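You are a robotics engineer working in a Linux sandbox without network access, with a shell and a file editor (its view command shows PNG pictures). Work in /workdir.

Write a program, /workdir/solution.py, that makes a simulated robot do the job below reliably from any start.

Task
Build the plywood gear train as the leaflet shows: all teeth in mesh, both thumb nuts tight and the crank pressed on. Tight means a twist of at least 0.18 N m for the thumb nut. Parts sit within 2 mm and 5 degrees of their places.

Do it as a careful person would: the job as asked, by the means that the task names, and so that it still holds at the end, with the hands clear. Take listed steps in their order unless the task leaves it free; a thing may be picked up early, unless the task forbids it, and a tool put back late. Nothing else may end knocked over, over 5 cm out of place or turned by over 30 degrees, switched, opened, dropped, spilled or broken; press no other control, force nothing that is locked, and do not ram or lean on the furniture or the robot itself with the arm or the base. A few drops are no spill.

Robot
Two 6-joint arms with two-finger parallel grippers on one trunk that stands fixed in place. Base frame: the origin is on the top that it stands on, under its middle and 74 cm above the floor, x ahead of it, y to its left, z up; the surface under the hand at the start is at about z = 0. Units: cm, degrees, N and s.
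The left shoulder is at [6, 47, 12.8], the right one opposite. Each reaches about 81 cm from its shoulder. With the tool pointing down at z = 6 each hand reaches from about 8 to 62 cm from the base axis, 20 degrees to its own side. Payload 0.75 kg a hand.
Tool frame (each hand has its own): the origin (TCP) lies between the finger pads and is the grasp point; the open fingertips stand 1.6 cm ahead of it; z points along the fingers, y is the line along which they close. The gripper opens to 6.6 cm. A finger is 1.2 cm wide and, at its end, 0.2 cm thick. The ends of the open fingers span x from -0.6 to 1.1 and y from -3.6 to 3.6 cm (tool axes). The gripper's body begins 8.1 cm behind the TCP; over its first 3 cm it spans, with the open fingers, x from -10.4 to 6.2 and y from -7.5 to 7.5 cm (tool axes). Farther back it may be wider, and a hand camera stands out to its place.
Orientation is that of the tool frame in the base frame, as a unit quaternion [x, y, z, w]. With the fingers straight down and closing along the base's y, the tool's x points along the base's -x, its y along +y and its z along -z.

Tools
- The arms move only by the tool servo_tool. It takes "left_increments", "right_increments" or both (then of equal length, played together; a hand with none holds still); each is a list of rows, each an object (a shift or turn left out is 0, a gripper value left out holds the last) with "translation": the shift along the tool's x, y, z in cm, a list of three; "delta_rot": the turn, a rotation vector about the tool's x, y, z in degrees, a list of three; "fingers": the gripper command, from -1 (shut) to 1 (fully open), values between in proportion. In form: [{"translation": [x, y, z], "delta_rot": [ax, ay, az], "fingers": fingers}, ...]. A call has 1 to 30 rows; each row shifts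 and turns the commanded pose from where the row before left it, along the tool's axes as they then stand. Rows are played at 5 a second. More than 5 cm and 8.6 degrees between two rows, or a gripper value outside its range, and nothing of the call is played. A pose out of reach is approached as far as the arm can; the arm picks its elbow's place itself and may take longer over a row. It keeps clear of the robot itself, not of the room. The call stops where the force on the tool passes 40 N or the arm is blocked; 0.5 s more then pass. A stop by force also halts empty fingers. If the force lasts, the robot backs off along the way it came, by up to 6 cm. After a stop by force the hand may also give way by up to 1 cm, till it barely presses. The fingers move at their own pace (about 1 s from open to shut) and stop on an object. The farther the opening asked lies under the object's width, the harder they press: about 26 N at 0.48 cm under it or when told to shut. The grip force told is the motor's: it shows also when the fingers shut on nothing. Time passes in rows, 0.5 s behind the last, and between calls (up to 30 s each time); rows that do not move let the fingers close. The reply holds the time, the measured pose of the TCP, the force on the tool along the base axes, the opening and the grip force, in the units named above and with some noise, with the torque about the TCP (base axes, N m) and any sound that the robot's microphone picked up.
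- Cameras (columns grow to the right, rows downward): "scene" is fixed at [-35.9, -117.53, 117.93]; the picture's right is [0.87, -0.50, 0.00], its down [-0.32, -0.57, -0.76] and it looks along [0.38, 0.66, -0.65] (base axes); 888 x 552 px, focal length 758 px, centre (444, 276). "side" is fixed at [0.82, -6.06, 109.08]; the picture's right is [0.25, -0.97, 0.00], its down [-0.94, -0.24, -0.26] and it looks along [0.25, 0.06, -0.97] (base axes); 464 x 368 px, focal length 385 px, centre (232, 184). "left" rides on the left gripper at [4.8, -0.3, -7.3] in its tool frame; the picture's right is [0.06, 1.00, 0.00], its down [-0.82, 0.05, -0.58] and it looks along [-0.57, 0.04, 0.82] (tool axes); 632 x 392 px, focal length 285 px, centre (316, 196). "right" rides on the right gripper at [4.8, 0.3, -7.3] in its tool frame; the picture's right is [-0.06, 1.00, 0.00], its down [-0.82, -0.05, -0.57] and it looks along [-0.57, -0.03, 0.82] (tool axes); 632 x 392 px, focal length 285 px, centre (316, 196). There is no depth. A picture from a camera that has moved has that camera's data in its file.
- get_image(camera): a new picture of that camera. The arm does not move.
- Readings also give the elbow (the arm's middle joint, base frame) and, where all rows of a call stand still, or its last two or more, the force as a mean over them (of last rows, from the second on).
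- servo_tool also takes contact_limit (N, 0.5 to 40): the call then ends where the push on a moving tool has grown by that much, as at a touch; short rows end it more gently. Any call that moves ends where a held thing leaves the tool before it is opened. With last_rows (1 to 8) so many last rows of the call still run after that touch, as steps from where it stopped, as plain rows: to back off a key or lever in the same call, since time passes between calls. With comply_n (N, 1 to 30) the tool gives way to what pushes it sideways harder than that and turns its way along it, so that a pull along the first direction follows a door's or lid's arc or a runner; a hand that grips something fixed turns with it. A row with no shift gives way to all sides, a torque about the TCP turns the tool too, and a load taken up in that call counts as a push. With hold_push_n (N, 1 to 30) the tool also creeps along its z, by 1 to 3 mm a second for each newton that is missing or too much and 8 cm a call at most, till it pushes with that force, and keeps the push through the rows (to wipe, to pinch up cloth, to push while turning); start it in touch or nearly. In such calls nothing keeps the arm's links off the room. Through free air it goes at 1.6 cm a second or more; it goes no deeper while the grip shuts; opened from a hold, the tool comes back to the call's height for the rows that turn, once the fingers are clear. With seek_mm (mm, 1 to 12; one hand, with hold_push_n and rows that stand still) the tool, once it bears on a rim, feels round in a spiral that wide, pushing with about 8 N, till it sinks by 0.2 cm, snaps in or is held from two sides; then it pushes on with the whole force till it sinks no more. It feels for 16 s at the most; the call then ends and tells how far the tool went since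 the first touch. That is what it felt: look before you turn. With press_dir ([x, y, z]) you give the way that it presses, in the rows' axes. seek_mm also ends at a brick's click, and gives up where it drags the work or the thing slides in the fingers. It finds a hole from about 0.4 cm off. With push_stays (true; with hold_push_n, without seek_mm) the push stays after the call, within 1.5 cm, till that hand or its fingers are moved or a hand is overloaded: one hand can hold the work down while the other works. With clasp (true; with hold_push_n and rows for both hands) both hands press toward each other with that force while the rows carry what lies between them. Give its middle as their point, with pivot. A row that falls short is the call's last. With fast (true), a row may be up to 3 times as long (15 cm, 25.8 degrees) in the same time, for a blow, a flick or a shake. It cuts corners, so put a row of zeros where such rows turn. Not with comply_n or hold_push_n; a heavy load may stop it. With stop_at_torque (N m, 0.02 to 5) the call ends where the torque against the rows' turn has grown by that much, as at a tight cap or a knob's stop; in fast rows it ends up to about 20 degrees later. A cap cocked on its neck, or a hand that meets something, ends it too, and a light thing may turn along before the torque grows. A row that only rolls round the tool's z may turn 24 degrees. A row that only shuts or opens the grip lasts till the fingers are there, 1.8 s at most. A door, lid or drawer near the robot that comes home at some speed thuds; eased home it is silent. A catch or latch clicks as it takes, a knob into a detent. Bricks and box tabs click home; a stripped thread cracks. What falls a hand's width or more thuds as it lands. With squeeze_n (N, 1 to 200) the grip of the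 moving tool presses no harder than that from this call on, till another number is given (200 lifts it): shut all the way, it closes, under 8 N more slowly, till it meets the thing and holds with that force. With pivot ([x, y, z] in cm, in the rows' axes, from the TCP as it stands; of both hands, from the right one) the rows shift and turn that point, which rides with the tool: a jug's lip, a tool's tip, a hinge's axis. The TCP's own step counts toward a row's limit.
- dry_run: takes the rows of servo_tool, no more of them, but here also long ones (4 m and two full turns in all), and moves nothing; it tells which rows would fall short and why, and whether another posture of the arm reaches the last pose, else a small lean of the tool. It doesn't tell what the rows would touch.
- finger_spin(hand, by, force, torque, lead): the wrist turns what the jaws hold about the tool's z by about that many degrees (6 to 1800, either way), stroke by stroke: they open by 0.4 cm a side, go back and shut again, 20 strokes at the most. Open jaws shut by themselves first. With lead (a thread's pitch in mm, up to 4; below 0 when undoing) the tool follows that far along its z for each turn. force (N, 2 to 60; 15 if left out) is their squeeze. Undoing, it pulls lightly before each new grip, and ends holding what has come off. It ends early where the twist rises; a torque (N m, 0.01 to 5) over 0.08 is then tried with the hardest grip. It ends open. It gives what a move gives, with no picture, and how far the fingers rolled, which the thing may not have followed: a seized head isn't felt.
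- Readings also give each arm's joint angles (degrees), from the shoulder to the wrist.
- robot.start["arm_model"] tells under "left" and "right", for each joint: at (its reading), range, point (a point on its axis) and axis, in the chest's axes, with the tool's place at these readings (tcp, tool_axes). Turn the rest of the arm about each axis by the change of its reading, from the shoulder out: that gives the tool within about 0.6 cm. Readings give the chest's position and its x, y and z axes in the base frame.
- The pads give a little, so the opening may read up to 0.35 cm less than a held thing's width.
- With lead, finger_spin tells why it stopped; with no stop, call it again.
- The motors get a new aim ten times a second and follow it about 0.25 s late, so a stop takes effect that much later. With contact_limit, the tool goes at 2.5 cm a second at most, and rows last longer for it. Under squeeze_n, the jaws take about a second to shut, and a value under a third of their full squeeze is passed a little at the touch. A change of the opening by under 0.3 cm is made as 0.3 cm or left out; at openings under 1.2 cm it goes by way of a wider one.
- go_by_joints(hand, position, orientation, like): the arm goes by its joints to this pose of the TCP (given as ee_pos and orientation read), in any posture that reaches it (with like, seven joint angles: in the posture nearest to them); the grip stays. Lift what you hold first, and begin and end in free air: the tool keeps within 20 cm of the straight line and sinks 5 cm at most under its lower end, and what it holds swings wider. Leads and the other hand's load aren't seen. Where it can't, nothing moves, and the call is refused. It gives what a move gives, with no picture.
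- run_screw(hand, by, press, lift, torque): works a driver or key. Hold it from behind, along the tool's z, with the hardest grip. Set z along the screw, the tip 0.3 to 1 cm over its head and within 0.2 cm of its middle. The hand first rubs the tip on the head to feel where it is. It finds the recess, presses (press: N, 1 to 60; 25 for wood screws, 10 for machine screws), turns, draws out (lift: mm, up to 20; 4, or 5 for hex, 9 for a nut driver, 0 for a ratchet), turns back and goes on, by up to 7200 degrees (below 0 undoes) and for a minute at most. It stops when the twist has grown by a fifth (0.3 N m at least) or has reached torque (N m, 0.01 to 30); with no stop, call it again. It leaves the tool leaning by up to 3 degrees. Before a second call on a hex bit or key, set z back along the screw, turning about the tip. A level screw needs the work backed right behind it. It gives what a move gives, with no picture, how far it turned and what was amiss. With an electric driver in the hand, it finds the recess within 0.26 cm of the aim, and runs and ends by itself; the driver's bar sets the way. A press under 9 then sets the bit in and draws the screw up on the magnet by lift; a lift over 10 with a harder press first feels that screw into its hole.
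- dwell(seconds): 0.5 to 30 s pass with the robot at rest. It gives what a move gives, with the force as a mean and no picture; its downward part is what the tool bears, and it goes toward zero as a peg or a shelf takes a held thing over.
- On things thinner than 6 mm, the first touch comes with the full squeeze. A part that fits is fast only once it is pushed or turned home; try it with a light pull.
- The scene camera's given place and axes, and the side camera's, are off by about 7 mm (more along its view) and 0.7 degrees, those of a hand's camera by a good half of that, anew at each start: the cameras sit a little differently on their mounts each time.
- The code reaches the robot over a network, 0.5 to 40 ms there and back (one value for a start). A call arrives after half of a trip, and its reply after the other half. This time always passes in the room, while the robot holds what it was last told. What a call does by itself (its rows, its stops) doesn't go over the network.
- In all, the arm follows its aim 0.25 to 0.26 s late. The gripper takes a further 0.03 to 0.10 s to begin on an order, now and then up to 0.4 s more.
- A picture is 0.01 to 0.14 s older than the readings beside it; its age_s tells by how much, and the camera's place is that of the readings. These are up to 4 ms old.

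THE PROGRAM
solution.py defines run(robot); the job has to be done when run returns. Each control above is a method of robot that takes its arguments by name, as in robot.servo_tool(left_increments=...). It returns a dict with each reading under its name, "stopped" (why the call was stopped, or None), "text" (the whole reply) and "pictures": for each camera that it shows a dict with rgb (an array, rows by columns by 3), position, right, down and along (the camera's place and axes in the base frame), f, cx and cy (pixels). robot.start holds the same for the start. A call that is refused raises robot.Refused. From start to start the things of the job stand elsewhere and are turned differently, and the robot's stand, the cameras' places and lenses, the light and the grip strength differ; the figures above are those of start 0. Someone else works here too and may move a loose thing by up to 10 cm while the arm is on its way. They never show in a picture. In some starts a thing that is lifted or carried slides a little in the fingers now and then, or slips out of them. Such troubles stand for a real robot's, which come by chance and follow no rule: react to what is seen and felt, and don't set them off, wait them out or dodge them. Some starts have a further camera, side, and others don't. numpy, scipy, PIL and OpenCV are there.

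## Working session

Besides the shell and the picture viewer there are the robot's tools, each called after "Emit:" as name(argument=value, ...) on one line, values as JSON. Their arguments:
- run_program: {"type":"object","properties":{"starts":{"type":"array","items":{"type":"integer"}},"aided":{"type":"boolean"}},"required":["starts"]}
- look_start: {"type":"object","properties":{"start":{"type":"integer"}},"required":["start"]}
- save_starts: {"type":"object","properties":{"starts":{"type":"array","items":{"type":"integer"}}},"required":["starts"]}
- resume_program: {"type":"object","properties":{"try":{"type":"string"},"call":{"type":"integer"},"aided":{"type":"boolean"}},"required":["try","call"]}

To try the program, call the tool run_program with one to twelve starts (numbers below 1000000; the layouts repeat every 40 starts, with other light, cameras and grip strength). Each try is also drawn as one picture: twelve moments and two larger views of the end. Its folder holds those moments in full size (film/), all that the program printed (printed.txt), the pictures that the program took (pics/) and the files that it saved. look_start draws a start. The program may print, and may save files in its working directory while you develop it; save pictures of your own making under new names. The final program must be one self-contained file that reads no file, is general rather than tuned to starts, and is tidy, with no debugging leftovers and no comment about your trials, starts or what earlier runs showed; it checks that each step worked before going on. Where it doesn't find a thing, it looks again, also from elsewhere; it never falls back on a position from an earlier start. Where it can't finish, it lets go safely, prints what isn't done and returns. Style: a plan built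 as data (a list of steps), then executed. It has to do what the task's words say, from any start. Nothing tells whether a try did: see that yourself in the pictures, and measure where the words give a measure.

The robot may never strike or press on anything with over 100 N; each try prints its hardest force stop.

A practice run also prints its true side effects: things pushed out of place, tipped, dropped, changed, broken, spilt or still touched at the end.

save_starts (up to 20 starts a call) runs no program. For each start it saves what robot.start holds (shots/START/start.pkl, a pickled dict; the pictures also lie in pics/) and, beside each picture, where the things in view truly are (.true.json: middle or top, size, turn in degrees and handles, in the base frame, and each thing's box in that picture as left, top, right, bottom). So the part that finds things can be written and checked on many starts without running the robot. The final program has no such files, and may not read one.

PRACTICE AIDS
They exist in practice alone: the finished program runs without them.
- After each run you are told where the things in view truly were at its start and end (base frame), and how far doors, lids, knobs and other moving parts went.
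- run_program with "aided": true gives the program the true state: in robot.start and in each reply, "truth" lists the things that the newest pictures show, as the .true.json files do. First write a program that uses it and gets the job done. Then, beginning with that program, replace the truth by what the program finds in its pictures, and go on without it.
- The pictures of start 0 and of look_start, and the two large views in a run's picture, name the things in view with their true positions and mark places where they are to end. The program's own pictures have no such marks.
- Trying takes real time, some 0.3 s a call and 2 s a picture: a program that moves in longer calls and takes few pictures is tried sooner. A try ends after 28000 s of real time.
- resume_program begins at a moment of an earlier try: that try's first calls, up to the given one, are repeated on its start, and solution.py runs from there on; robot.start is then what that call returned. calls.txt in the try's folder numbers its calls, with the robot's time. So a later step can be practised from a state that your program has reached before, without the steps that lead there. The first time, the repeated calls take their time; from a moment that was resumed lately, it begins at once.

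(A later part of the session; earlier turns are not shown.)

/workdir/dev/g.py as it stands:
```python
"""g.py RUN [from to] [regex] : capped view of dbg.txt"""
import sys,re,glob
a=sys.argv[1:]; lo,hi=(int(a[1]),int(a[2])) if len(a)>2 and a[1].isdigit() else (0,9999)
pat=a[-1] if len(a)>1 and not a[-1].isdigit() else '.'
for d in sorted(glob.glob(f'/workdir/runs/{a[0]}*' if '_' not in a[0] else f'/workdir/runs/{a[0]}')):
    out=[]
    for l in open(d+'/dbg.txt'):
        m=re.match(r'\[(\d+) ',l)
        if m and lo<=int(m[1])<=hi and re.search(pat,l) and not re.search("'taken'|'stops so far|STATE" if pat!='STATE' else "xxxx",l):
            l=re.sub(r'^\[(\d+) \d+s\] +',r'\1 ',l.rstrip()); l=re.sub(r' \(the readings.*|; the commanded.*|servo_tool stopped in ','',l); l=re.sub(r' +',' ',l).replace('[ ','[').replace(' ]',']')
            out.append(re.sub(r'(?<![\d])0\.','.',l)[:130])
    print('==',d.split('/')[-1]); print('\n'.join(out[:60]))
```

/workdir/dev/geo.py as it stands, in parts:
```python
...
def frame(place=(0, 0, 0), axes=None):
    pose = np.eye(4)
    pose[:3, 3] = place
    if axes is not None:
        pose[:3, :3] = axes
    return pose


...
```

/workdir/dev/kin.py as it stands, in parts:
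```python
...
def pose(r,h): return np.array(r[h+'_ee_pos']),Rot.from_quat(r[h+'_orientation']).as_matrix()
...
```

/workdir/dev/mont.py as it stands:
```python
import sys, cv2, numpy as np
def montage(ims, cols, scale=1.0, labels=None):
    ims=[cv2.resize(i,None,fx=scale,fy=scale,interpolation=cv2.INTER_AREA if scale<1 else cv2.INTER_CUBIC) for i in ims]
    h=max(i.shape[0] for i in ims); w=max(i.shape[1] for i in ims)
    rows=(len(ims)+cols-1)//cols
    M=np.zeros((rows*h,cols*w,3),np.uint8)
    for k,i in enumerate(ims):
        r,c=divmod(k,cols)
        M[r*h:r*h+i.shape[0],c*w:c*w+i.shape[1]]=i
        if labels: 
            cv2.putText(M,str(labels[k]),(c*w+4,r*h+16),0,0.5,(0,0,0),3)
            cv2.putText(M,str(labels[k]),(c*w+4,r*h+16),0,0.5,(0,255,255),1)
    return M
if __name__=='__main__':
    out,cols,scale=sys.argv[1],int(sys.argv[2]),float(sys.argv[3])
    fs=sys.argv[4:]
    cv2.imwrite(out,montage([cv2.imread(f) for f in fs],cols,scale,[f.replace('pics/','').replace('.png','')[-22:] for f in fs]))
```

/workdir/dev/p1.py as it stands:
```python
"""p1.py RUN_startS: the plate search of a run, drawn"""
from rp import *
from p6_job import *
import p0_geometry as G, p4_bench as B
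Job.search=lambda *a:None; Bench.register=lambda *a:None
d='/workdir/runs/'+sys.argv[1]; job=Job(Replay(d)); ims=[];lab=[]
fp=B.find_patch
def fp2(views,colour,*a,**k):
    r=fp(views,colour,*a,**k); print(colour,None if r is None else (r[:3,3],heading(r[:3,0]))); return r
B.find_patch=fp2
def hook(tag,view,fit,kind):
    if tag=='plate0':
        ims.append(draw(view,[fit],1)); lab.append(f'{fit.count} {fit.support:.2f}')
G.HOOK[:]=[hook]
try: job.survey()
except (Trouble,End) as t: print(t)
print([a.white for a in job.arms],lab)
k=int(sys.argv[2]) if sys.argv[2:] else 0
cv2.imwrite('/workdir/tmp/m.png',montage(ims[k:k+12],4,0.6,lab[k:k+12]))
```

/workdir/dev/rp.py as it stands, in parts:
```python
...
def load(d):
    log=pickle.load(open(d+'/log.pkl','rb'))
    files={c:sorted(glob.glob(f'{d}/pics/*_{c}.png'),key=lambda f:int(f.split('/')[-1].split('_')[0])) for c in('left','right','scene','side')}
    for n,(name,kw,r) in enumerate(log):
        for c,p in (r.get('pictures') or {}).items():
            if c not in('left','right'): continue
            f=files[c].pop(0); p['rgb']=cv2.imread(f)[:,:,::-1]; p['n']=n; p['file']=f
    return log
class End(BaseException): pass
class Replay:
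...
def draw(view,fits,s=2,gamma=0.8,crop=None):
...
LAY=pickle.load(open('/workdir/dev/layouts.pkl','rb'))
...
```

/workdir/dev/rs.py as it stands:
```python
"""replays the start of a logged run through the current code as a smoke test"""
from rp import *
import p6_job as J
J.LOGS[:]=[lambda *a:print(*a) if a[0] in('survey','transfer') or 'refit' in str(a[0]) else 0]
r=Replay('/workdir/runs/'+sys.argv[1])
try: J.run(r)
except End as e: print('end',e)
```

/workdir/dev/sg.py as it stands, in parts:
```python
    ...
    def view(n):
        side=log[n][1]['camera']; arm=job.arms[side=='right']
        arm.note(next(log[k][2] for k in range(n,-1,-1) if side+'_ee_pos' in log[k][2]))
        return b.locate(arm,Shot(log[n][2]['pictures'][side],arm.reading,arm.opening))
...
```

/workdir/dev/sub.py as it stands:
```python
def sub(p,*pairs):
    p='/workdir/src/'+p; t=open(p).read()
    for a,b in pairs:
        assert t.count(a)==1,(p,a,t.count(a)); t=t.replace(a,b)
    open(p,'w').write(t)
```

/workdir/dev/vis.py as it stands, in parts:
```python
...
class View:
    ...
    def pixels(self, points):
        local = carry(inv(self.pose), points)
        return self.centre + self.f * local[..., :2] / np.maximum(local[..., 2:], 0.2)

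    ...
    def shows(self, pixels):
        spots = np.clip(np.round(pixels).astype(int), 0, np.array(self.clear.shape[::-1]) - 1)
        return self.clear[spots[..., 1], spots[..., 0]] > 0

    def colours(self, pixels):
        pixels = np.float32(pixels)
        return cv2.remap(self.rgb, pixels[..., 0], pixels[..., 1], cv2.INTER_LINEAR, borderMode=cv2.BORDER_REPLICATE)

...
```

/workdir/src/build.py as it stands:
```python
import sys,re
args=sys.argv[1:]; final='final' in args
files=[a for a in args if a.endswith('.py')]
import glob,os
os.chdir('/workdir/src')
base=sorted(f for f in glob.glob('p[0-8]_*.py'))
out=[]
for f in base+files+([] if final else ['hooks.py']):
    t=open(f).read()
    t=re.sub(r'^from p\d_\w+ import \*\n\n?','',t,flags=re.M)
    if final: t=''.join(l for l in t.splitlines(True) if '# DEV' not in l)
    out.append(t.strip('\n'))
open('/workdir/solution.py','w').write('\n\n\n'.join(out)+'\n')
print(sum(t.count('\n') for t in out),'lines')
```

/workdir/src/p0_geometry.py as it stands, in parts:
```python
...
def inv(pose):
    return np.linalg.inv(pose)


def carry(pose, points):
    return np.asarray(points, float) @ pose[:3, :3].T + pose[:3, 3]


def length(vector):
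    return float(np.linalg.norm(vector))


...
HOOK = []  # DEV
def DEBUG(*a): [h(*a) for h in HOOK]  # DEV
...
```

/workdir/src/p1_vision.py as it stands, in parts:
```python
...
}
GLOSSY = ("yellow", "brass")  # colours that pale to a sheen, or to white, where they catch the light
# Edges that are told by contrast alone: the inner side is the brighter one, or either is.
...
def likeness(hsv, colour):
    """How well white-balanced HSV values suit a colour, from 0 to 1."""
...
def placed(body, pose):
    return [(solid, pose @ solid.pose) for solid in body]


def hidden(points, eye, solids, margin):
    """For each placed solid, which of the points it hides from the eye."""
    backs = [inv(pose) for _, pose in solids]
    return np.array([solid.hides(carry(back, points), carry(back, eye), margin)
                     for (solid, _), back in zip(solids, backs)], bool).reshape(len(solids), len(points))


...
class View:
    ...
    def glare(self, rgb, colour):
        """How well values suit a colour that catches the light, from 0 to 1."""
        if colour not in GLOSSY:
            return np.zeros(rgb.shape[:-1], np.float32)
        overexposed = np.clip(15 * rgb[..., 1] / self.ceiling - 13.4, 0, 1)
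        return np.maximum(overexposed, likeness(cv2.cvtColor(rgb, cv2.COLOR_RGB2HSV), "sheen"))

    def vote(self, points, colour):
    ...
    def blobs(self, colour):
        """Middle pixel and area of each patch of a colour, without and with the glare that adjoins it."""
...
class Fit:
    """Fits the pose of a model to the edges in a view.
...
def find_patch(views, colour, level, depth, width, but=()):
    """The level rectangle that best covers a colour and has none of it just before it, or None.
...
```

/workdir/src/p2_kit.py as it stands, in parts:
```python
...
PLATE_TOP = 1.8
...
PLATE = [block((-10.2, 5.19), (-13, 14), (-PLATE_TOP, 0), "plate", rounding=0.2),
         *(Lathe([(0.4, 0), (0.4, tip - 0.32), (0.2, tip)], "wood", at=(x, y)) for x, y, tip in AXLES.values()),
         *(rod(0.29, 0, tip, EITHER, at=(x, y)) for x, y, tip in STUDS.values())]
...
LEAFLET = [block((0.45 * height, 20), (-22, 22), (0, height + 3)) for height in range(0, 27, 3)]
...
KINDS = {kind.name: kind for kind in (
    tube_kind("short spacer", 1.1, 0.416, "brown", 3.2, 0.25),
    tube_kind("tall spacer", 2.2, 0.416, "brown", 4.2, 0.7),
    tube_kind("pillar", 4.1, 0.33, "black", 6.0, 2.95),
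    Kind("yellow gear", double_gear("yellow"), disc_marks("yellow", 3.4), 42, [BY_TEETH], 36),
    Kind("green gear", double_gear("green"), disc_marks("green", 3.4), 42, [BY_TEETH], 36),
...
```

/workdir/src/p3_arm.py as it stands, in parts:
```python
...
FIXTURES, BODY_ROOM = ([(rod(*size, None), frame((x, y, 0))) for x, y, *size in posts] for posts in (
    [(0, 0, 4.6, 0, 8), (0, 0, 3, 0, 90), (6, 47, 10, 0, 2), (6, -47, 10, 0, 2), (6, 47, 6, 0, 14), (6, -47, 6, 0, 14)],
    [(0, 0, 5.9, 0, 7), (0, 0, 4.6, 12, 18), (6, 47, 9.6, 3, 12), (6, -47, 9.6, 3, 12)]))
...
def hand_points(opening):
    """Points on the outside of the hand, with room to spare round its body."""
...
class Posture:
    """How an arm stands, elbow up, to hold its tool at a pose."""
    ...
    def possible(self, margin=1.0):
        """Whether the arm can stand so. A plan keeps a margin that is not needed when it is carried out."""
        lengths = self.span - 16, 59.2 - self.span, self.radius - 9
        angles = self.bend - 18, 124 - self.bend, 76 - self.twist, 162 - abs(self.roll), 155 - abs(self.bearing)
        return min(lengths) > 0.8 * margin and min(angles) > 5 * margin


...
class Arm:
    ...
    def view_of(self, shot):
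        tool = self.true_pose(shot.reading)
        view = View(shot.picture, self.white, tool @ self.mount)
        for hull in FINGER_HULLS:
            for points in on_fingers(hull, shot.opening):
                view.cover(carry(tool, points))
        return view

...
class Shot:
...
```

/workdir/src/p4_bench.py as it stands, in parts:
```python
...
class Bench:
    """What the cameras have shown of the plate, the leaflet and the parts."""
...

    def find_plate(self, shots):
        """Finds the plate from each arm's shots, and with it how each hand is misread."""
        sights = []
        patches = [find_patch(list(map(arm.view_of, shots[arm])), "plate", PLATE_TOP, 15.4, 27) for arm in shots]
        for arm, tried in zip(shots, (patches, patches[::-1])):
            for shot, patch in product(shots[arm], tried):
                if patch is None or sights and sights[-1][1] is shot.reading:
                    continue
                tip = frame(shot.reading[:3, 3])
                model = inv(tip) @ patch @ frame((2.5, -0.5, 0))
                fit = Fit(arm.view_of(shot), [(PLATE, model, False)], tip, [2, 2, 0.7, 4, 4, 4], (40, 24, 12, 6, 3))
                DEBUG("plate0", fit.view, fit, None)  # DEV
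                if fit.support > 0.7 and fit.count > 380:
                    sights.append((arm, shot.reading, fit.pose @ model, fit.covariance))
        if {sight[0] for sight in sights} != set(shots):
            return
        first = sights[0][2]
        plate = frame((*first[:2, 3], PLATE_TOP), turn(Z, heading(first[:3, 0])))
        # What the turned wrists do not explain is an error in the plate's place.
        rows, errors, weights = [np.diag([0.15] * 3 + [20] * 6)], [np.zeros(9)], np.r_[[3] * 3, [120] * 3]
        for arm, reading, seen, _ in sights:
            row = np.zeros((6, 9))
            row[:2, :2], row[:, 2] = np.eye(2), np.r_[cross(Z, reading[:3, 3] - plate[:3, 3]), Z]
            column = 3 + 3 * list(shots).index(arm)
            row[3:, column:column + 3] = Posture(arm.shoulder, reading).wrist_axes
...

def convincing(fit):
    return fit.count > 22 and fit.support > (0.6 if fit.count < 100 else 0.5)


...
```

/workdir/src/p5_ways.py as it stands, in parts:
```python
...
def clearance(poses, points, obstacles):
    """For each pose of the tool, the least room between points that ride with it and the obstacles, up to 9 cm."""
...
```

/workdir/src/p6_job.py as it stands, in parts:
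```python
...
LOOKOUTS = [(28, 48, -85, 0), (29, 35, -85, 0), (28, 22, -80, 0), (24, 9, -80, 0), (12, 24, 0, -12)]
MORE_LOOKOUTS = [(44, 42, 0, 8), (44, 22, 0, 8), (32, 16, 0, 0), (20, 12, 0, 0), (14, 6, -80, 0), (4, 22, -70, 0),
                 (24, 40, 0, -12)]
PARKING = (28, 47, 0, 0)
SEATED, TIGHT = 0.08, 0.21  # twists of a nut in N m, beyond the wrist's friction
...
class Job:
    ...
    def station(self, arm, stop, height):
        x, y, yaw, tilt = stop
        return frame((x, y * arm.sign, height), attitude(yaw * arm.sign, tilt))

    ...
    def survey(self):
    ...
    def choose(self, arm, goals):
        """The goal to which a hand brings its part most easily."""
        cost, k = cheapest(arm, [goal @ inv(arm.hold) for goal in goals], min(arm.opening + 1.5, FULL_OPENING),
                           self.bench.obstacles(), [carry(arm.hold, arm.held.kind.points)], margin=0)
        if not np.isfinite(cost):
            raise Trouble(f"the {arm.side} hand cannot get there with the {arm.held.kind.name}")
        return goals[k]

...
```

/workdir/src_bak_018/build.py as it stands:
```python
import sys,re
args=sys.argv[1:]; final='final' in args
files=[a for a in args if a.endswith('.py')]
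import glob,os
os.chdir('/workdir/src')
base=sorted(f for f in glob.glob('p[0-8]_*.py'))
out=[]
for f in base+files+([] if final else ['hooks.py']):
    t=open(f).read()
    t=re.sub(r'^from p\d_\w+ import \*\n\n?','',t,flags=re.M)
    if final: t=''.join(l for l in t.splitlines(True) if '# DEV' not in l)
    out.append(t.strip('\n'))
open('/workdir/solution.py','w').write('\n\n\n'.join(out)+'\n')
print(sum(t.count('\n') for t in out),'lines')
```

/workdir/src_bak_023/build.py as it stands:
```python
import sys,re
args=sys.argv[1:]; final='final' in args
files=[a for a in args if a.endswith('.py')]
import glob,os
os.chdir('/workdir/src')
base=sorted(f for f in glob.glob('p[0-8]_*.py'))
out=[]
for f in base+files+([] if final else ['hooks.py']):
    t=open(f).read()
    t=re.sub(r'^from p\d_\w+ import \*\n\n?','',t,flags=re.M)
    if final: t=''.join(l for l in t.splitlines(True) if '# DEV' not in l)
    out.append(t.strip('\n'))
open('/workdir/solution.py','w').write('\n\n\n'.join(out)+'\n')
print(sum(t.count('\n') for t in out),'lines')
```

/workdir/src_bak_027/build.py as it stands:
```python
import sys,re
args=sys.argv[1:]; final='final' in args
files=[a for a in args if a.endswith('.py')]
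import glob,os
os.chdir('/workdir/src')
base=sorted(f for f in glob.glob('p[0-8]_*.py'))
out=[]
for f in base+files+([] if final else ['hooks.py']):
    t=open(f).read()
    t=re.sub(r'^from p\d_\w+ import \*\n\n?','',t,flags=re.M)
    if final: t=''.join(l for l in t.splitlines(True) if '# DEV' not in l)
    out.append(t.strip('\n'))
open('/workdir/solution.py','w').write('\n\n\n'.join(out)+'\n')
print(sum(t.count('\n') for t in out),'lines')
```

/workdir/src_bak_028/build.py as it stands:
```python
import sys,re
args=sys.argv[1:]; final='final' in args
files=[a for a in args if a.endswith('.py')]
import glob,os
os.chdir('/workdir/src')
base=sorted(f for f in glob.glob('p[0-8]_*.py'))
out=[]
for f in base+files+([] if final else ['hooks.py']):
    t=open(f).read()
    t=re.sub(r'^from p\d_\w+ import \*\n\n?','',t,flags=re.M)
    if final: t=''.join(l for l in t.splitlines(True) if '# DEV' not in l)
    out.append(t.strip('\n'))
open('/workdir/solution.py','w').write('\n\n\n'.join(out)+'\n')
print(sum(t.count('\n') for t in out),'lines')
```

View /workdir/tmp/m.png

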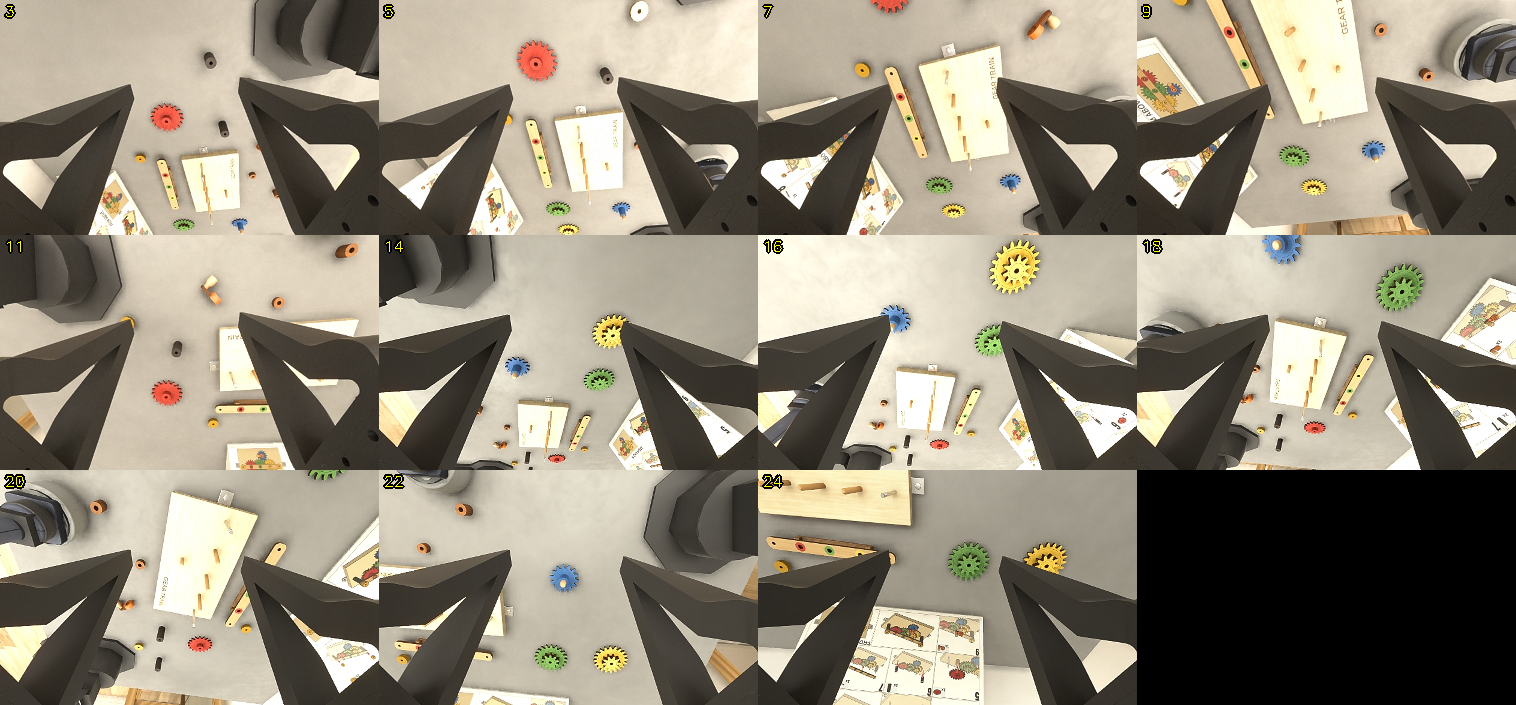

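```bash
cd /workdir/dev; python - <<'E'
from rp import *
log=load('/workdir/runs/047_start224')
im=lambda n:list(log[n][2]['pictures'].values())[0]['rgb']
for n,pts in ((7,[(330,130),(370,200),(310,220),(250,120),(100,100),(500,80)]),(9,[(260,50),(330,120),(165,30),(500,150)]),(18,[(280,200),(260,250),(400,200),(150,60),(300,60)]),(20,[(320,100),(300,180),(200,40),(450,60)]),(24,[(100,50),(200,60),(60,135),(300,60)]),(16,[(270,270),(120,60),(300,120)])):
    print(n,[np.median(im(n)[y-2:y+3,x-2:x+3].reshape(-1,3),0).astype(int).tolist() for x,y in pts])
cv2.imwrite('../tmp/m.png',montage([np.ascontiguousarray(im(n)[:,:,::-1]) for n in (7,9,18,20)],2,1.1,[7,9,18,20]))
E
python g.py 047_start218 'TROUBLE|RETRY|left the tool|transfer' | cut -c1-140
```

```text
7 [[255, 255, 227], [255, 255, 218], [255, 255, 230], [175, 164, 146], [191, 179, 160], [228, 215, 193]]
9 [[232, 175, 103], [255, 252, 200], [112, 104, 92], [106, 97, 83]]
18 [[255, 255, 244], [255, 255, 247], [166, 158, 143], [226, 219, 200], [211, 203, 186]]
20 [[254, 255, 241], [255, 255, 247], [220, 211, 193], [182, 174, 157]]
24 [[246, 225, 170], [250, 234, 180], [226, 187, 123], [169, 163, 148]]
16 [[255, 255, 255], [255, 249, 230], [233, 225, 205]]
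== 047_start218
51 transfer short spacer 1 [12.7 -6.4 -.1] right 0 2.0 1.9 True
72 transfer tall spacer 1 [22.3 -7. .] right 0 2.0 .6 True
91 transfer yellow gear 1 [50.6 29.8 -.1] left 20 4.55 3.1 True
118 transfer blue gear 1 [22.9 17. -.2] left 20 2.2 2.6 True
143 transfer green gear 1 [40. 17.1 -.1] left 0 4.55 .3 False
156 transfer green gear 1 [17.1 .1 .] right 0 4.55 .7 True
183 transfer red gear 1 [22.3 -32.5 -.1] right 0 2.2 .1 True
208 transfer pillar 1 [41.5 -46.9 -.2] right 10 2.0 2.0 True
232 TROUBLE the pillar was not found
287 TROUBLE the pillar was not found
346 TROUBLE the pillar was not found
356 transfer pillar 1 [28.2 -57.5 -.3] right -12 2.0 2.7 True
358 TROUBLE the pillar is no longer where it was
364 transfer pillar 1 [27.9 -57.1 -.2] right 10 2.0 2.9 True
385 transfer bridge 1 [47. -11.4 1.5] right 0 2.4 1.1 True
405 RETRY mount the bridge on the studs
421 transfer thumb nut 1 [46. -28.3 -.1] right 0 2.75 .4 False
435 transfer thumb nut 1 [20.2 -.2 .] left 0 2.75 1.5 True
531 transfer thumb nut 1 [40.8 -37.4 -.1] right 0 2.75 .2 True
608 transfer crank 0 [28. -46.5 1.] right 0 1.2 2.2 False
622 transfer crank 0 [14. -17.6 1.2] right -30 4.7 6.6 False
636 transfer crank 1 [14. -8.9 .] right 0 2.4 3.8 True
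```

View /workdir/tmp/m.png

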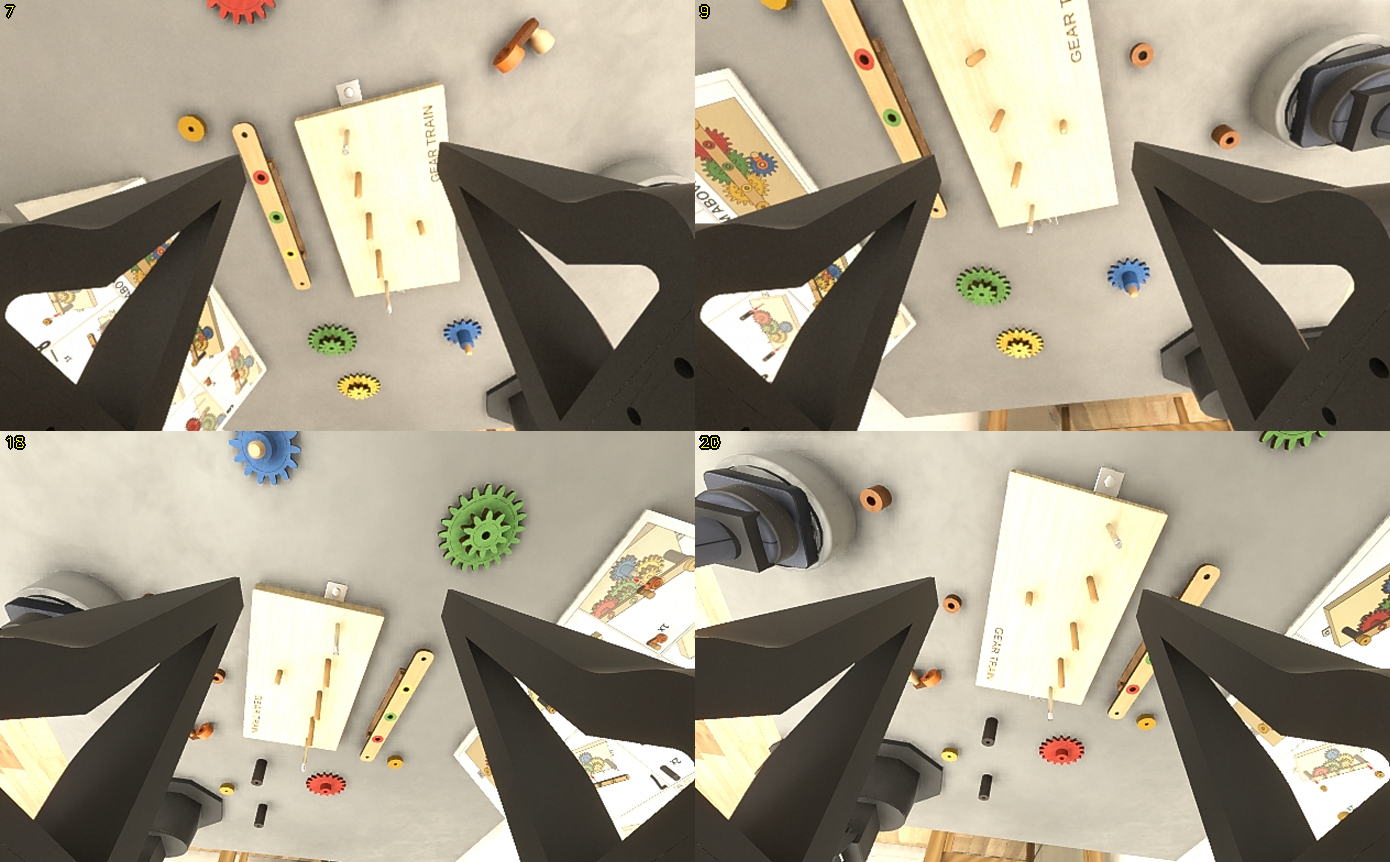

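```bash
cd /workdir/dev; python - <<'E'
from sub import sub
sub('p1_vision.py',
('''GLOSSY = ("yellow", "brass")  # colours that pale to a sheen, or to white, where they catch the light''',
'''GLOSSY = ("yellow", "brass")        # colours that turn to a sheen where they catch the light
PALE = (*GLOSSY, "plate", "paper")  # colours that may be overexposed'''),
('''        if colour not in GLOSSY:
            return np.zeros(rgb.shape[:-1], np.float32)
        overexposed = np.clip(15 * rgb[..., 1] / self.ceiling - 13.4, 0, 1)
        return np.maximum(overexposed, likeness(cv2.cvtColor(rgb, cv2.COLOR_RGB2HSV), "sheen"))
''','''        overexposed = np.clip(15 * rgb[..., 1] / self.ceiling - 13.4, 0, 1) * (colour in PALE)
        sheen = likeness(cv2.cvtColor(rgb, cv2.COLOR_RGB2HSV), "sheen") if colour in GLOSSY else 0
        return np.maximum(overexposed, sheen)
'''))
sub('p4_bench.py',
('''    def find_plate(self, shots):
        """Finds the plate from each arm's shots, and with it how each hand is misread."""
        sights = []
        patches = [find_patch(list(map(arm.view_of, shots[arm])), "plate", PLATE_TOP, 15.4, 27) for arm in shots]
        for arm, tried in zip(shots, (patches, patches[::-1])):
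            for shot, patch in product(shots[arm], tried):
                if patch is None or sights and sights[-1][1] is shot.reading:
                    continue
                tip = frame(shot.reading[:3, 3])
                model = inv(tip) @ patch @ frame((2.5, -0.5, 0))
                fit = Fit(arm.view_of(shot), [(PLATE, model, False)], tip, [2, 2, 0.7, 4, 4, 4], (40, 24, 12, 6, 3))
                DEBUG("plate0", fit.view, fit, None)  # DEV
                if fit.support > 0.7 and fit.count > 380:
                    sights.append((arm, shot.reading, fit.pose @ model, fit.covariance))
        if {sight[0] for sight in sights} != set(shots):
            return
''','''    def find_plate(self, shots):
        """Finds the plate from each arm's shots, and with it how each hand is misread."""
        sights, guesses = [], [list(plate_guesses(list(map(arm.view_of, shots[arm])))) for arm in shots]
        for arm, tried in zip(shots, (guesses, guesses[::-1])):
            for shot, guess in product(shots[arm], sum(tried, [])):
                if sights and sights[-1][1] is shot.reading:
                    continue
                tip = frame(shot.reading[:3, 3])
                model = inv(tip) @ guess
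                fit = Fit(arm.view_of(shot), [(PLATE, model, False)], tip, [2, 2, 0.7, 4, 4, 4], (40, 24, 12, 6, 3))
                DEBUG("plate0", fit.view, fit, None)  # DEV
                if fit.support > 0.7 and fit.count > 380:
                    sights.append((arm, shot.reading, fit.pose @ model, fit.covariance))
        if {sight[0] for sight in sights} != set(shots):
            return
'''),
('''def convincing(fit):
''','''def plate_guesses(views):
    """The two likeliest poses of the plate, going by its colour."""
    tried = []
    for _ in range(2):
        patch = find_patch(views, "plate", PLATE_TOP, 15.4, 27, but=tried)
        if patch is not None:
            guess = patch @ frame((2.5, -0.5, 0))
            tried = placed(PLATE[:1], guess)
            yield guess


def convincing(fit):
'''))
E
for s in 224 218 223; do python p1.py 047_start$s | cut -c1-700; done; cat ex2.py
```

```text
plate (array([26.5, -4. ,  1.8]), np.float64(0.0))
plate (array([65.06, 24.5 ,  1.8 ]), np.float64(-14.999999999999998))
plate (array([27.5, -1. ,  1.8]), np.float64(0.0))
plate (array([61.45, -8.01,  1.8 ]), np.float64(21.0))
paper (array([58.73,  2.93,  0.  ]), np.float64(-3.0000000000000004))
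[array([212.85, 204.09, 184.28]), array([212.26, 198.63, 176.18])] ['576 0.90', '583 0.86', '632 0.92', '548 0.92', '148 0.88', '0 0.00', '62 0.59', '47 0.20', '538 0.87', '541 0.87', '637 0.92', '261 0.34', '53 0.45', '672 0.93', '52 0.45', '37 0.19', '12 1.00', '0 0.00']
plate (array([ 33. , -12.5,   1.8]), np.float64(0.0))
plate None
plate (array([33.03, -9.28,  1.8 ]), np.float64(3.0000000000000004))
plate (array([ 62. , -30.5,   1.8]), np.float64(0.0))
paper (array([ 56.58, -18.99,   0.  ]), np.float64(-3.0000000000000004))
[array([165.61, 155.47, 147.79]), array([171.4 , 162.48, 152.92])] ['666 0.93', '673 0.93', '669 0.93', '400 0.98', '360 0.99', '360 0.99', '1 0.03', '436 0.90', '568 0.86', '662 0.92', '571 0.92', '0 0.00', '0 0.00', '0 0.00']
plate (array([30.64,  7.61,  1.8 ]), np.float64(3.0000000000000004))
plate (array([69.71, 15.34,  1.8 ]), np.float64(-12.0))
plate (array([33. ,  6. ,  1.8]), np.float64(0.0))
plate (array([67.6 ,  3.01,  1.8 ]), np.float64(-12.0))
paper (array([62.,  9.,  0.]), np.float64(0.0))
[array([158.34, 153.04, 145.81]), array([143.27, 140.29, 135.05])] ['539 0.91', '609 0.92', '675 0.93', '594 0.96', '0 0.00', '0 0.00', '3 0.30', '0 0.00', '634 0.91', '649 0.90', '683 0.94', '480 0.89', '208 0.94', '0 0.00', '101 0.36', '3 0.25']
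import pickle,glob,numpy as np,cv2,sys
rows=[]
for d in glob.glob('/workdir/shots/*'):
    n=int(d.split('/')[-1])
    if n<int(sys.argv[1]): continue
    for c in('left','right'):
        im=cv2.imread(f'{d}/pics/000_{c}.png')[:170].astype(np.float32); g=im.mean(2)
        sat=(im.max(2)-im.min(2))/(im.max(2)+1); m=(sat<.25)&(g<225)&(g>40)
        w=np.median(im[m],axis=0)[::-1]
        noise=1.48*np.median(np.abs(g-cv2.blur(g,(3,3)))[m])
        gr=np.hypot(cv2.Sobel(g,-1,1,0),cv2.Sobel(g,-1,0,1)); g2=cv2.GaussianBlur(g,(0,0),2); gr2=np.hypot(cv2.Sobel(g2,-1,1,0),cv2.Sobel(g2,-1,0,1))
        rows.append((n,c[0],round(float(w[1])),round(float(w[0]/w[2]),2),round(float(noise/w[1]*100),2),round(float(np.percentile(gr,99.7)/np.percentile(gr2,99.7)),2),round(float((im.min(2)>250).mean()),3)))
for k,name in((2,'level'),(3,'cast'),(4,'noise'),(5,'sharp'),(6,'white-out')):
    r=sorted(rows,key=lambda r:r[k]); print(name,[f'{x[0]}{x[1]}:{x[k]}' for x in r[:5]],'median',r[len(r)//2][k],[f'{x[0]}{x[1]}:{x[k]}' for x in r[-7:]])
```

```bash
cd /workdir/dev; cat > p2.py <<'E'
"""p2.py RUN x y z kind last: crops round a place in all pictures up to a call, with the sightings of a kind"""
from rp import *
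import p6_job as J
from p6_job import *
import p0_geometry as G
d='/workdir/runs/'+sys.argv[1]; P=np.array(list(map(float,sys.argv[2:5]))); kind=sys.argv[5]; last=int(sys.argv[6])
r=Replay(d); ims=[];lab=[]; fits=[]
def hook(tag,view,fit,k):
    if tag=='sight' and k.name==kind and length(fit.pose[:2,3]-P[:2])<5: fits.append(fit)
G.HOOK[:]=[hook]
reg=Bench.register
def reg2(b,view):
    fits.clear(); reg(b,view); px=view.pixels(P)
    if -5<px[0]<637 and -5<px[1]<397 and carry(inv(view.pose),P)[2]>0:
        ims.append(draw(view,fits,2,crop=(*px,100,100))); lab.append(f'{r.n} '+' '.join(f'{f.count} {f.support:.2f}' for f in fits))
        hsv=cv2.cvtColor(view.colours(px[None,None]),cv2.COLOR_RGB2HSV)[0,0]
        print(lab[-1],px.round(),hsv,round(length(P-view.eye)),[(int(a)) for p,a in view.blobs(KINDS[kind].marks[0][0]) if length(p-px)<25])
    if r.n>last: raise End(r.n)
Bench.register=reg2
job=Job(r)
try: job.survey()
except End: pass
cv2.imwrite('/workdir/tmp/m.png',montage(ims[:14],7,1,lab[:14]))
E
python p2.py 047_start218 27.7 -56.8 2 pillar 60; python g.py 047_start218 340 366 'search|refit|transfer|TROUBLE' | cut -c1-150 | tail -8
```

```text
22  [268. 369.] [14.44  0.18  0.27] 76 [180]
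22  [ 63. 273.] [23.02  0.18  0.28] 50 []
32  [310. 370.] [18.77  0.19  0.25] 75 [184]
34  [283. 391.] [33.86  0.15  0.31] 92 [53]
51  [162. 153.] [29.16  0.07  0.39] 36 []
342 search ['pillar']
344 search ['pillar']
346 TROUBLE the pillar was not found
356 transfer pillar 1 [28.2 -57.5 -.3] right -12 2.0 2.7 True
358 refit 1 40 .31 [-.34 -.41 -.53 -1.48 -.1 -.22] [27.89 -57.89 -.8]
358 TROUBLE the pillar is no longer where it was
364 transfer pillar 1 [27.9 -57.1 -.2] right 10 2.0 2.9 True
366 refit 1 129 .95 [.19 .23 .12 .24 .06 .] [28.1 -56.84 -.04]
```

View /workdir/tmp/m.png

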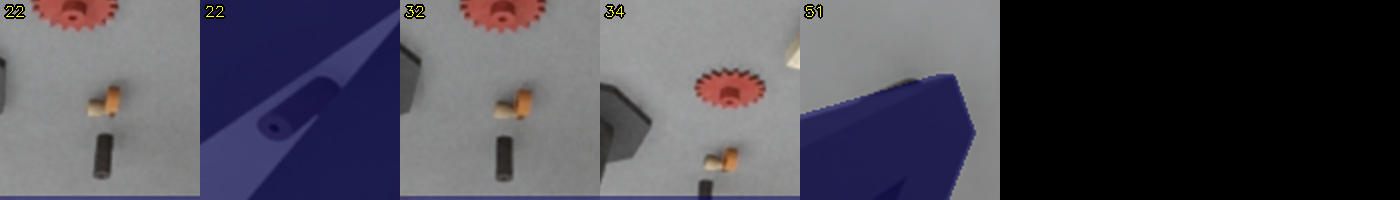

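```bash
cd /workdir/dev; cat > cov.py <<'E'
"""coverage of the lookouts"""
from rp import *
from p6_job import *
class R: start=pickle.load(open('/workdir/shots/0/start.pkl','rb'))
job=Job(R); arm=job.arms[0]; pic=R.start['pictures']['left']
xs,ys=np.arange(-6,66,1.),np.arange(-4,68,1.)
G=np.array([[(x,y,0) for y in ys] for x in xs])
def cover(stop,h=26,a=arm):
    T=job.station(a,stop,h); v=a.view_of(Shot(pic,T,6.6)); ok=np.ones(G.shape[:2],bool)
    for o in [(0,0,0),(1.8,0,0),(-1.8,0,0),(0,1.8,0),(0,-1.8,0),(0,0,4)]: ok&=v.shows(v.pixels(G+o))&(carry(inv(v.pose),G+o)[...,2]>1)
    ok&=np.linalg.norm(G-v.eye,axis=2)<52
    ok&=~hidden(G.reshape(-1,3),v.eye,FIXTURES,0.5).any(0).reshape(ok.shape)
    return ok
def feasible(stop,h=26):
    T=job.station(arm,stop,h); return Posture(arm.shoulder,T).possible() and clearance([T],hand_points(6.6),BODY_ROOM+placed(LEAFLET,frame((51,0,0))))[0]>1.5
reach=(np.linalg.norm(G[...,:2]-arm.shoulder[:2],axis=2)<62)&(clearance([frame(p) for p in G.reshape(-1,3)],[0.5*Z],FIXTURES).reshape(G.shape[:2])>1.5)
def show(c):
    for i in range(len(xs)-1,-1,-3): print('%3d '%xs[i]+''.join((str(min(c[i,j],9)) if c[i,j] else '.') if reach[i,j] else ' ' for j in range(len(ys)-1,-1,-2)))
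if __name__=='__main__':
    for stops in (LOOKOUTS,LOOKOUTS+MORE_LOOKOUTS):
        show(sum(cover(s).astype(int) for s in stops)); print([feasible(s) for s in stops])
    pts=np.array([t['centre'][:2] for l in (LAY.values() if hasattr(LAY,'values') else LAY) for t in l['things'] if 'leaf' not in t['name']]); print(pts.min(0),pts.max(0))
E
python cov.py
```

```text
 65  ...........11....11                
 62 ...........1111..1111111            
 59 .........111111111111111111         
 56 .......1111112211112211111..1       
 53 .......111111211111221111111111     
 50 .......1111111111112211112111221    
 47 .......111111111112323333322222221  
 44 ........111112222223333334333343211 
 41 ........1112222223334444443444432111
 38 ........1111222333334444444444332111
 35 ........1111122333333444444444333322
 32 ........1111112333333444444443333322
 29 .........111112333333344444433333322
 26 .........111111333333344444433333322
 23 .........111111133333344444233333322
 20 ...11....111111123333323343222222322
 17 ....11111   111.122222233321.2223222
 14 ......         122222212222222222221
 11 .....           12222221222222222221
  8 .....           12222221222222322222
  5 .....           2222222222222231    
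  2 .....           12111111.111111     
 -1 ......         ..1..11111..1111     
 -4 ........     ....11....111.....1    
[np.True_, np.True_, np.True_, np.True_, np.True_]
 65  .....11111122112232                
 62 .......11112222124333333            
 59 11....122344333335433334444         
 56 11111334444445544456655444334       
 53 1112233444444544445665655555544     
 50 11112234444444444457765556554555    
 47 1111122344444444445778777765556554  
 44 1111..11344434333334655556556675433 
 41 ......123334444445446777665777754422
 38 .......13333444555566777666777665422
 35 ........2233344555655677666777666533
 32 ........1234444556555677666677766633
 29 11.......333445677665566666666556534
 26 111111111233333556666677666666666655
 23 111111111222333356666677666456666655
 20 111221111222233345666656665455555655
 17 111122222   223234455555443214445444
 14 ......         122233323333333444443
 11 .....           12223332333333444443
  8 .....           12222332333333544444
  5 .....           2222233333333343    
  2 .....           121111221222222     
 -1 ......         ..1..11122112221     
 -4 ........     ....11....222111..1    
[np.True_, np.True_, np.True_, np.True_, np.True_, np.True_, np.True_, np.True_, np.True_, np.True_, np.True_, np.True_]
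[  1.1 -56.8] [59.9 52.5]
```

```bash
cd /workdir/dev; cat > cov2.py <<'E'
from cov import *
c=sum(cover(s).astype(int) for s in LOOKOUTS+MORE_LOOKOUTS)
cands=[(x,y,yaw,t) for x in range(4,50,4) for y in range(6,64,4) for yaw in (-80,-40,0,40,80) for t in (-12,0,8)]
cands=[s for s in cands if feasible(s) and abs(Posture(arm.shoulder,job.station(arm,s,26)).roll)<110 and Posture(arm.shoulder,job.station(arm,s,26)).possible(2)]
cov={s:cover(s) for s in cands}; print(len(cands))
w=reach*np.where((G[...,0]<16)&(G[...,1]>50),0.1,1)*(G[...,1]<65)
for k in range(3):
    gain=lambda s:(cov[s]*w*np.choose(np.minimum(c,3),[6,2,0.5,0])).sum()
    b=max(cands,key=gain); print(b,gain(b)); c=c+cov[b]
show(c)
E
python cov2.py
```

```text
1837
(24, 34, 80, -12) 2096.95
(32, 54, 0, -12) 1136.5
(4, 30, -80, -12) 565.0
 65  1111122222233212232                
 62 111111122223333224333333            
 59 221111233455444435433334444         
 56 22222445555556645556655444334       
 53 2223344555555644556775655555544     
 50 22223345555555445568876556554555    
 47 2223233455555444556889777765556554  
 44 12332232455534334445765556556675433 
 41 .22222345445444446567877665777754422
 38 112222235553444557798987666777665422
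 35 122222224455445788987887666777666533
 32 222222223456677889887877666677766633
 29 332222222555778999987666666666566534
 26 333333333455666889988677666667777655
 23 222222222333455578877677666567777755
 20 222332222333355567877656676566666765
 17 222233333   345456676556554325556555
 14 111111         344455434444444555554
 11 11111           34444443444444555554
  8 .....           34443443444444655555
  5 .....           4444344444444454    
  2 .....           343322332333333     
 -1 ......         2232222233223332     
 -4 ........     111233111.223222112    
```

```bash
cd /workdir/dev; python - <<'E'
from sub import sub
sub('p6_job.py',
('''MORE_LOOKOUTS = [(44, 42, 0, 8), (44, 22, 0, 8), (32, 16, 0, 0), (20, 12, 0, 0), (14, 6, -80, 0), (4, 22, -70, 0),
                 (24, 40, 0, -12)]
''','''MORE_LOOKOUTS = [(44, 42, 0, 8), (44, 22, 0, 8), (32, 16, 0, 0), (20, 12, 0, 0), (14, 6, -80, 0), (4, 22, -70, 0),
                 (4, 30, -80, -12), (24, 40, 0, -12), (32, 54, 0, -12), (24, 34, 80, -12)]
'''))
E
cd ..; for d in runs/043_* runs/044_* runs/047_start2{18,23}; do echo -n "${d#runs/} "; grep "inspect" $d/dbg.txt | tail -2 | sed 's/.* \([-0-9.]*\) *\]$/\1/' | tr '\n' ' '; echo; done | paste - - - -; python dev/g.py 047_start223 462 498 | grep -v settle | cut -c1-140
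```

```text
043_start100 0.84  	043_start106  0.78 	043_start127  0.58 	043_start128 0.47  
043_start147 0.35 0.65 	043_start151 0.76 -0.07 	043_start167 0.17 0.51 	043_start168   
043_start182 0.29 0.22 	043_start184 -0.66  	043_start47 0.49 0.17 	043_start58 -0.51  
044_start168 -0.41 -0.72 	044_start201 0.05 0.06 	044_start202 -0.05 0.25 	044_start203 -0.13 0.15 
044_start204 0.22 0.11 	044_start205 0.21 -0.39 	044_start206 0.15 0.23 	044_start209 0.22 -0.32 
044_start210 0.57 -1.49 	044_start211 0.01 0.43 	044_start212 -0.18 -0.14 	044_start213 0.31 0.17 
047_start218 0.23 -0.34 	047_start223 0.46 1.24 		
== 047_start223
462 locate 53 .87 [-.12 .07 .23 -.01 .25 -.01] [.64 .49]
462 refit 1 144 .95 [.09 . .15 -.06 .33 -3.13] [13.88 2.89 .15]
464 refit 1 137 .84 [.13 -. -.14 -.25 -.36 -.01] [14.01 2.89 .]
467 closed 2.29 2.4
470 hold 114 .81 [-.04 .01 -. -.03 -.68 2.79]
470 locate 414 .8 [.02 .04 .02 -.01 -.09 -.02] [-.13 -1.01 -.16]
472 hold 115 .82 [. -. -.01 .13 .34 .03]
472 locate 394 .78 [.01 .02 . -.04 -.05 .11] [-.13]
476 sink .29 [.03 -.07] [-4.4 8.5 .1]
477 sink -.46 [.02 .] [.5 -.8 3.3]
478 hold 119 .85 [-. -. . .02 -.03 -.]
478 locate 375 .8 [.01 .01 -.01 -.08 .12 -.02] [-.14 -.16]
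478 level .2 3.34
480 sink .03 [-.04 .07] [5. -8.6 -.9]
481 sink -.13 [-.02 .07] [6.9 -11.2 -.1]
484 locate 610 .78 [-.01 .01 .03 -.09 .01 .09] [.32 -1.01 .22 .72 .2]
484 inspect 149 .93 [-.03 .04 .08 .15 .12 .46]
487 locate 500 .81 [.02 -.03 -.02 .03 .03 .17] [-.14 -.17]
490 on hub [.04 -.04 1.29] [1.3 -2.4 10.5] 1.6
491 HEARD {'heard': 'snap'}
491 press 15 [.19 .07 1.17] [-.6 .7 18.1] 1.62 snap
493 locate 488 .8 [-.02 .02 -.01 .14 -.1 -.05] [-.23 -.3]
493 inspect 130 .9 [-. .01 -.01 .34 .07 1.24]
498 END cpu 43
```

```bash
cd /workdir; cat > dev/ex3.py <<'E'
"""how overexposed the start pictures are: the share of clipped green in the upper part, per camera"""
import glob,numpy as np,cv2,sys
rows=[]
for d in glob.glob('/workdir/shots/*')+glob.glob('/workdir/runs/047_*'):
    n=int(d.split('/')[-1].split('start')[-1])
    if n<int(sys.argv[1]): continue
    r=[n]
    for c in('left','right'):
        im=cv2.imread(f'{d}/pics/000_{c}.png').astype(np.float32); top=im[:170]; g=top.mean(2)
        sat=(top.max(2)-top.min(2))/(top.max(2)+1); m=(sat<.25)&(g<225)&(g>40)
        r+=[int(np.median(top[m][:,1])),round(float((top[...,1]>250).mean()),2)]
    rows.append(r)
print(len(rows),[r for r in rows if r[0] in(224,151,58,168,182,34)])
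print('sum',sorted(rows,key=lambda r:-(r[1]+r[3]))[:12]); print('clip',sorted(rows,key=lambda r:-(r[2]+r[4]))[:12]); print('dark',sorted(rows,key=lambda r:min(r[1],r[3]))[:6])
E
python dev/ex3.py 0; cat runs/047_start224/pics/000_left.json | head -c 600
```

```text
143 [[151, 155, 0.0, 173, 0.18], [182, 134, 0.0, 180, 0.2], [168, 201, 0.0, 194, 0.0], [58, 154, 0.0, 135, 0.0], [34, 157, 0.01, 162, 0.01], [224, 174, 0.01, 154, 0.0]]
sum [[168, 201, 0.0, 194, 0.0], [143, 170, 0.23, 165, 0.22], [106, 172, 0.12, 160, 0.18], [151, 155, 0.0, 173, 0.18], [224, 174, 0.01, 154, 0.0], [34, 157, 0.01, 162, 0.01], [182, 134, 0.0, 180, 0.2], [11, 162, 0.12, 151, 0.0], [175, 160, 0.0, 149, 0.03], [28, 171, 0.01, 137, 0.0], [166, 148, 0.0, 159, 0.0], [183, 142, 0.0, 162, 0.01]]
clip [[143, 170, 0.23, 165, 0.22], [106, 172, 0.12, 160, 0.18], [147, 173, 0.28, 110, 0.0], [182, 134, 0.0, 180, 0.2], [151, 155, 0.0, 173, 0.18], [20, 172, 0.16, 127, 0.0], [30, 131, 0.0, 155, 0.14], [117, 151, 0.13, 141, 0.0], [11, 162, 0.12, 151, 0.0], [120, 137, 0.0, 159, 0.1], [179, 156, 0.06, 137, 0.0], [175, 160, 0.0, 149, 0.03]]
dark [[47, 119, 0.0, 54, 0.0], [26, 153, 0.0, 96, 0.0], [184, 111, 0.0, 101, 0.0], [36, 102, 0.0, 120, 0.0], [16, 102, 0.0, 117, 0.0], [188, 103, 0.0, 126, 0.0]]
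{"position": [35.04, 46.83, 35.59], "right": [-0.0607, 0.9982, 0.0002], "down": [0.8275, 0.0502, 0.5592], "along": [0.5581, 0.0341, -0.8291], "f": 284.8, "cx": 316.0, "cy": 196.0, "age_s": 0.086}
```

```bash
cd /workdir; python src/build.py; (cd dev; python rs.py 047_start223 2>&1 | tail -3 | cut -c1-160); rm -rf src_bak_048; cp -r src src_bak_048
```

```text
1989 lines
  refit 1 95 0.99 [ 0.11 -0.27  0.07  0.14 -0.18 -1.04] [ 15.55 -26.69  -0.12]
  refit 1 94 0.98 [ 0.07 -0.08  0.08 -0.31  0.11  0.74] [ 15.62 -26.77  -0.04]
end 434
```

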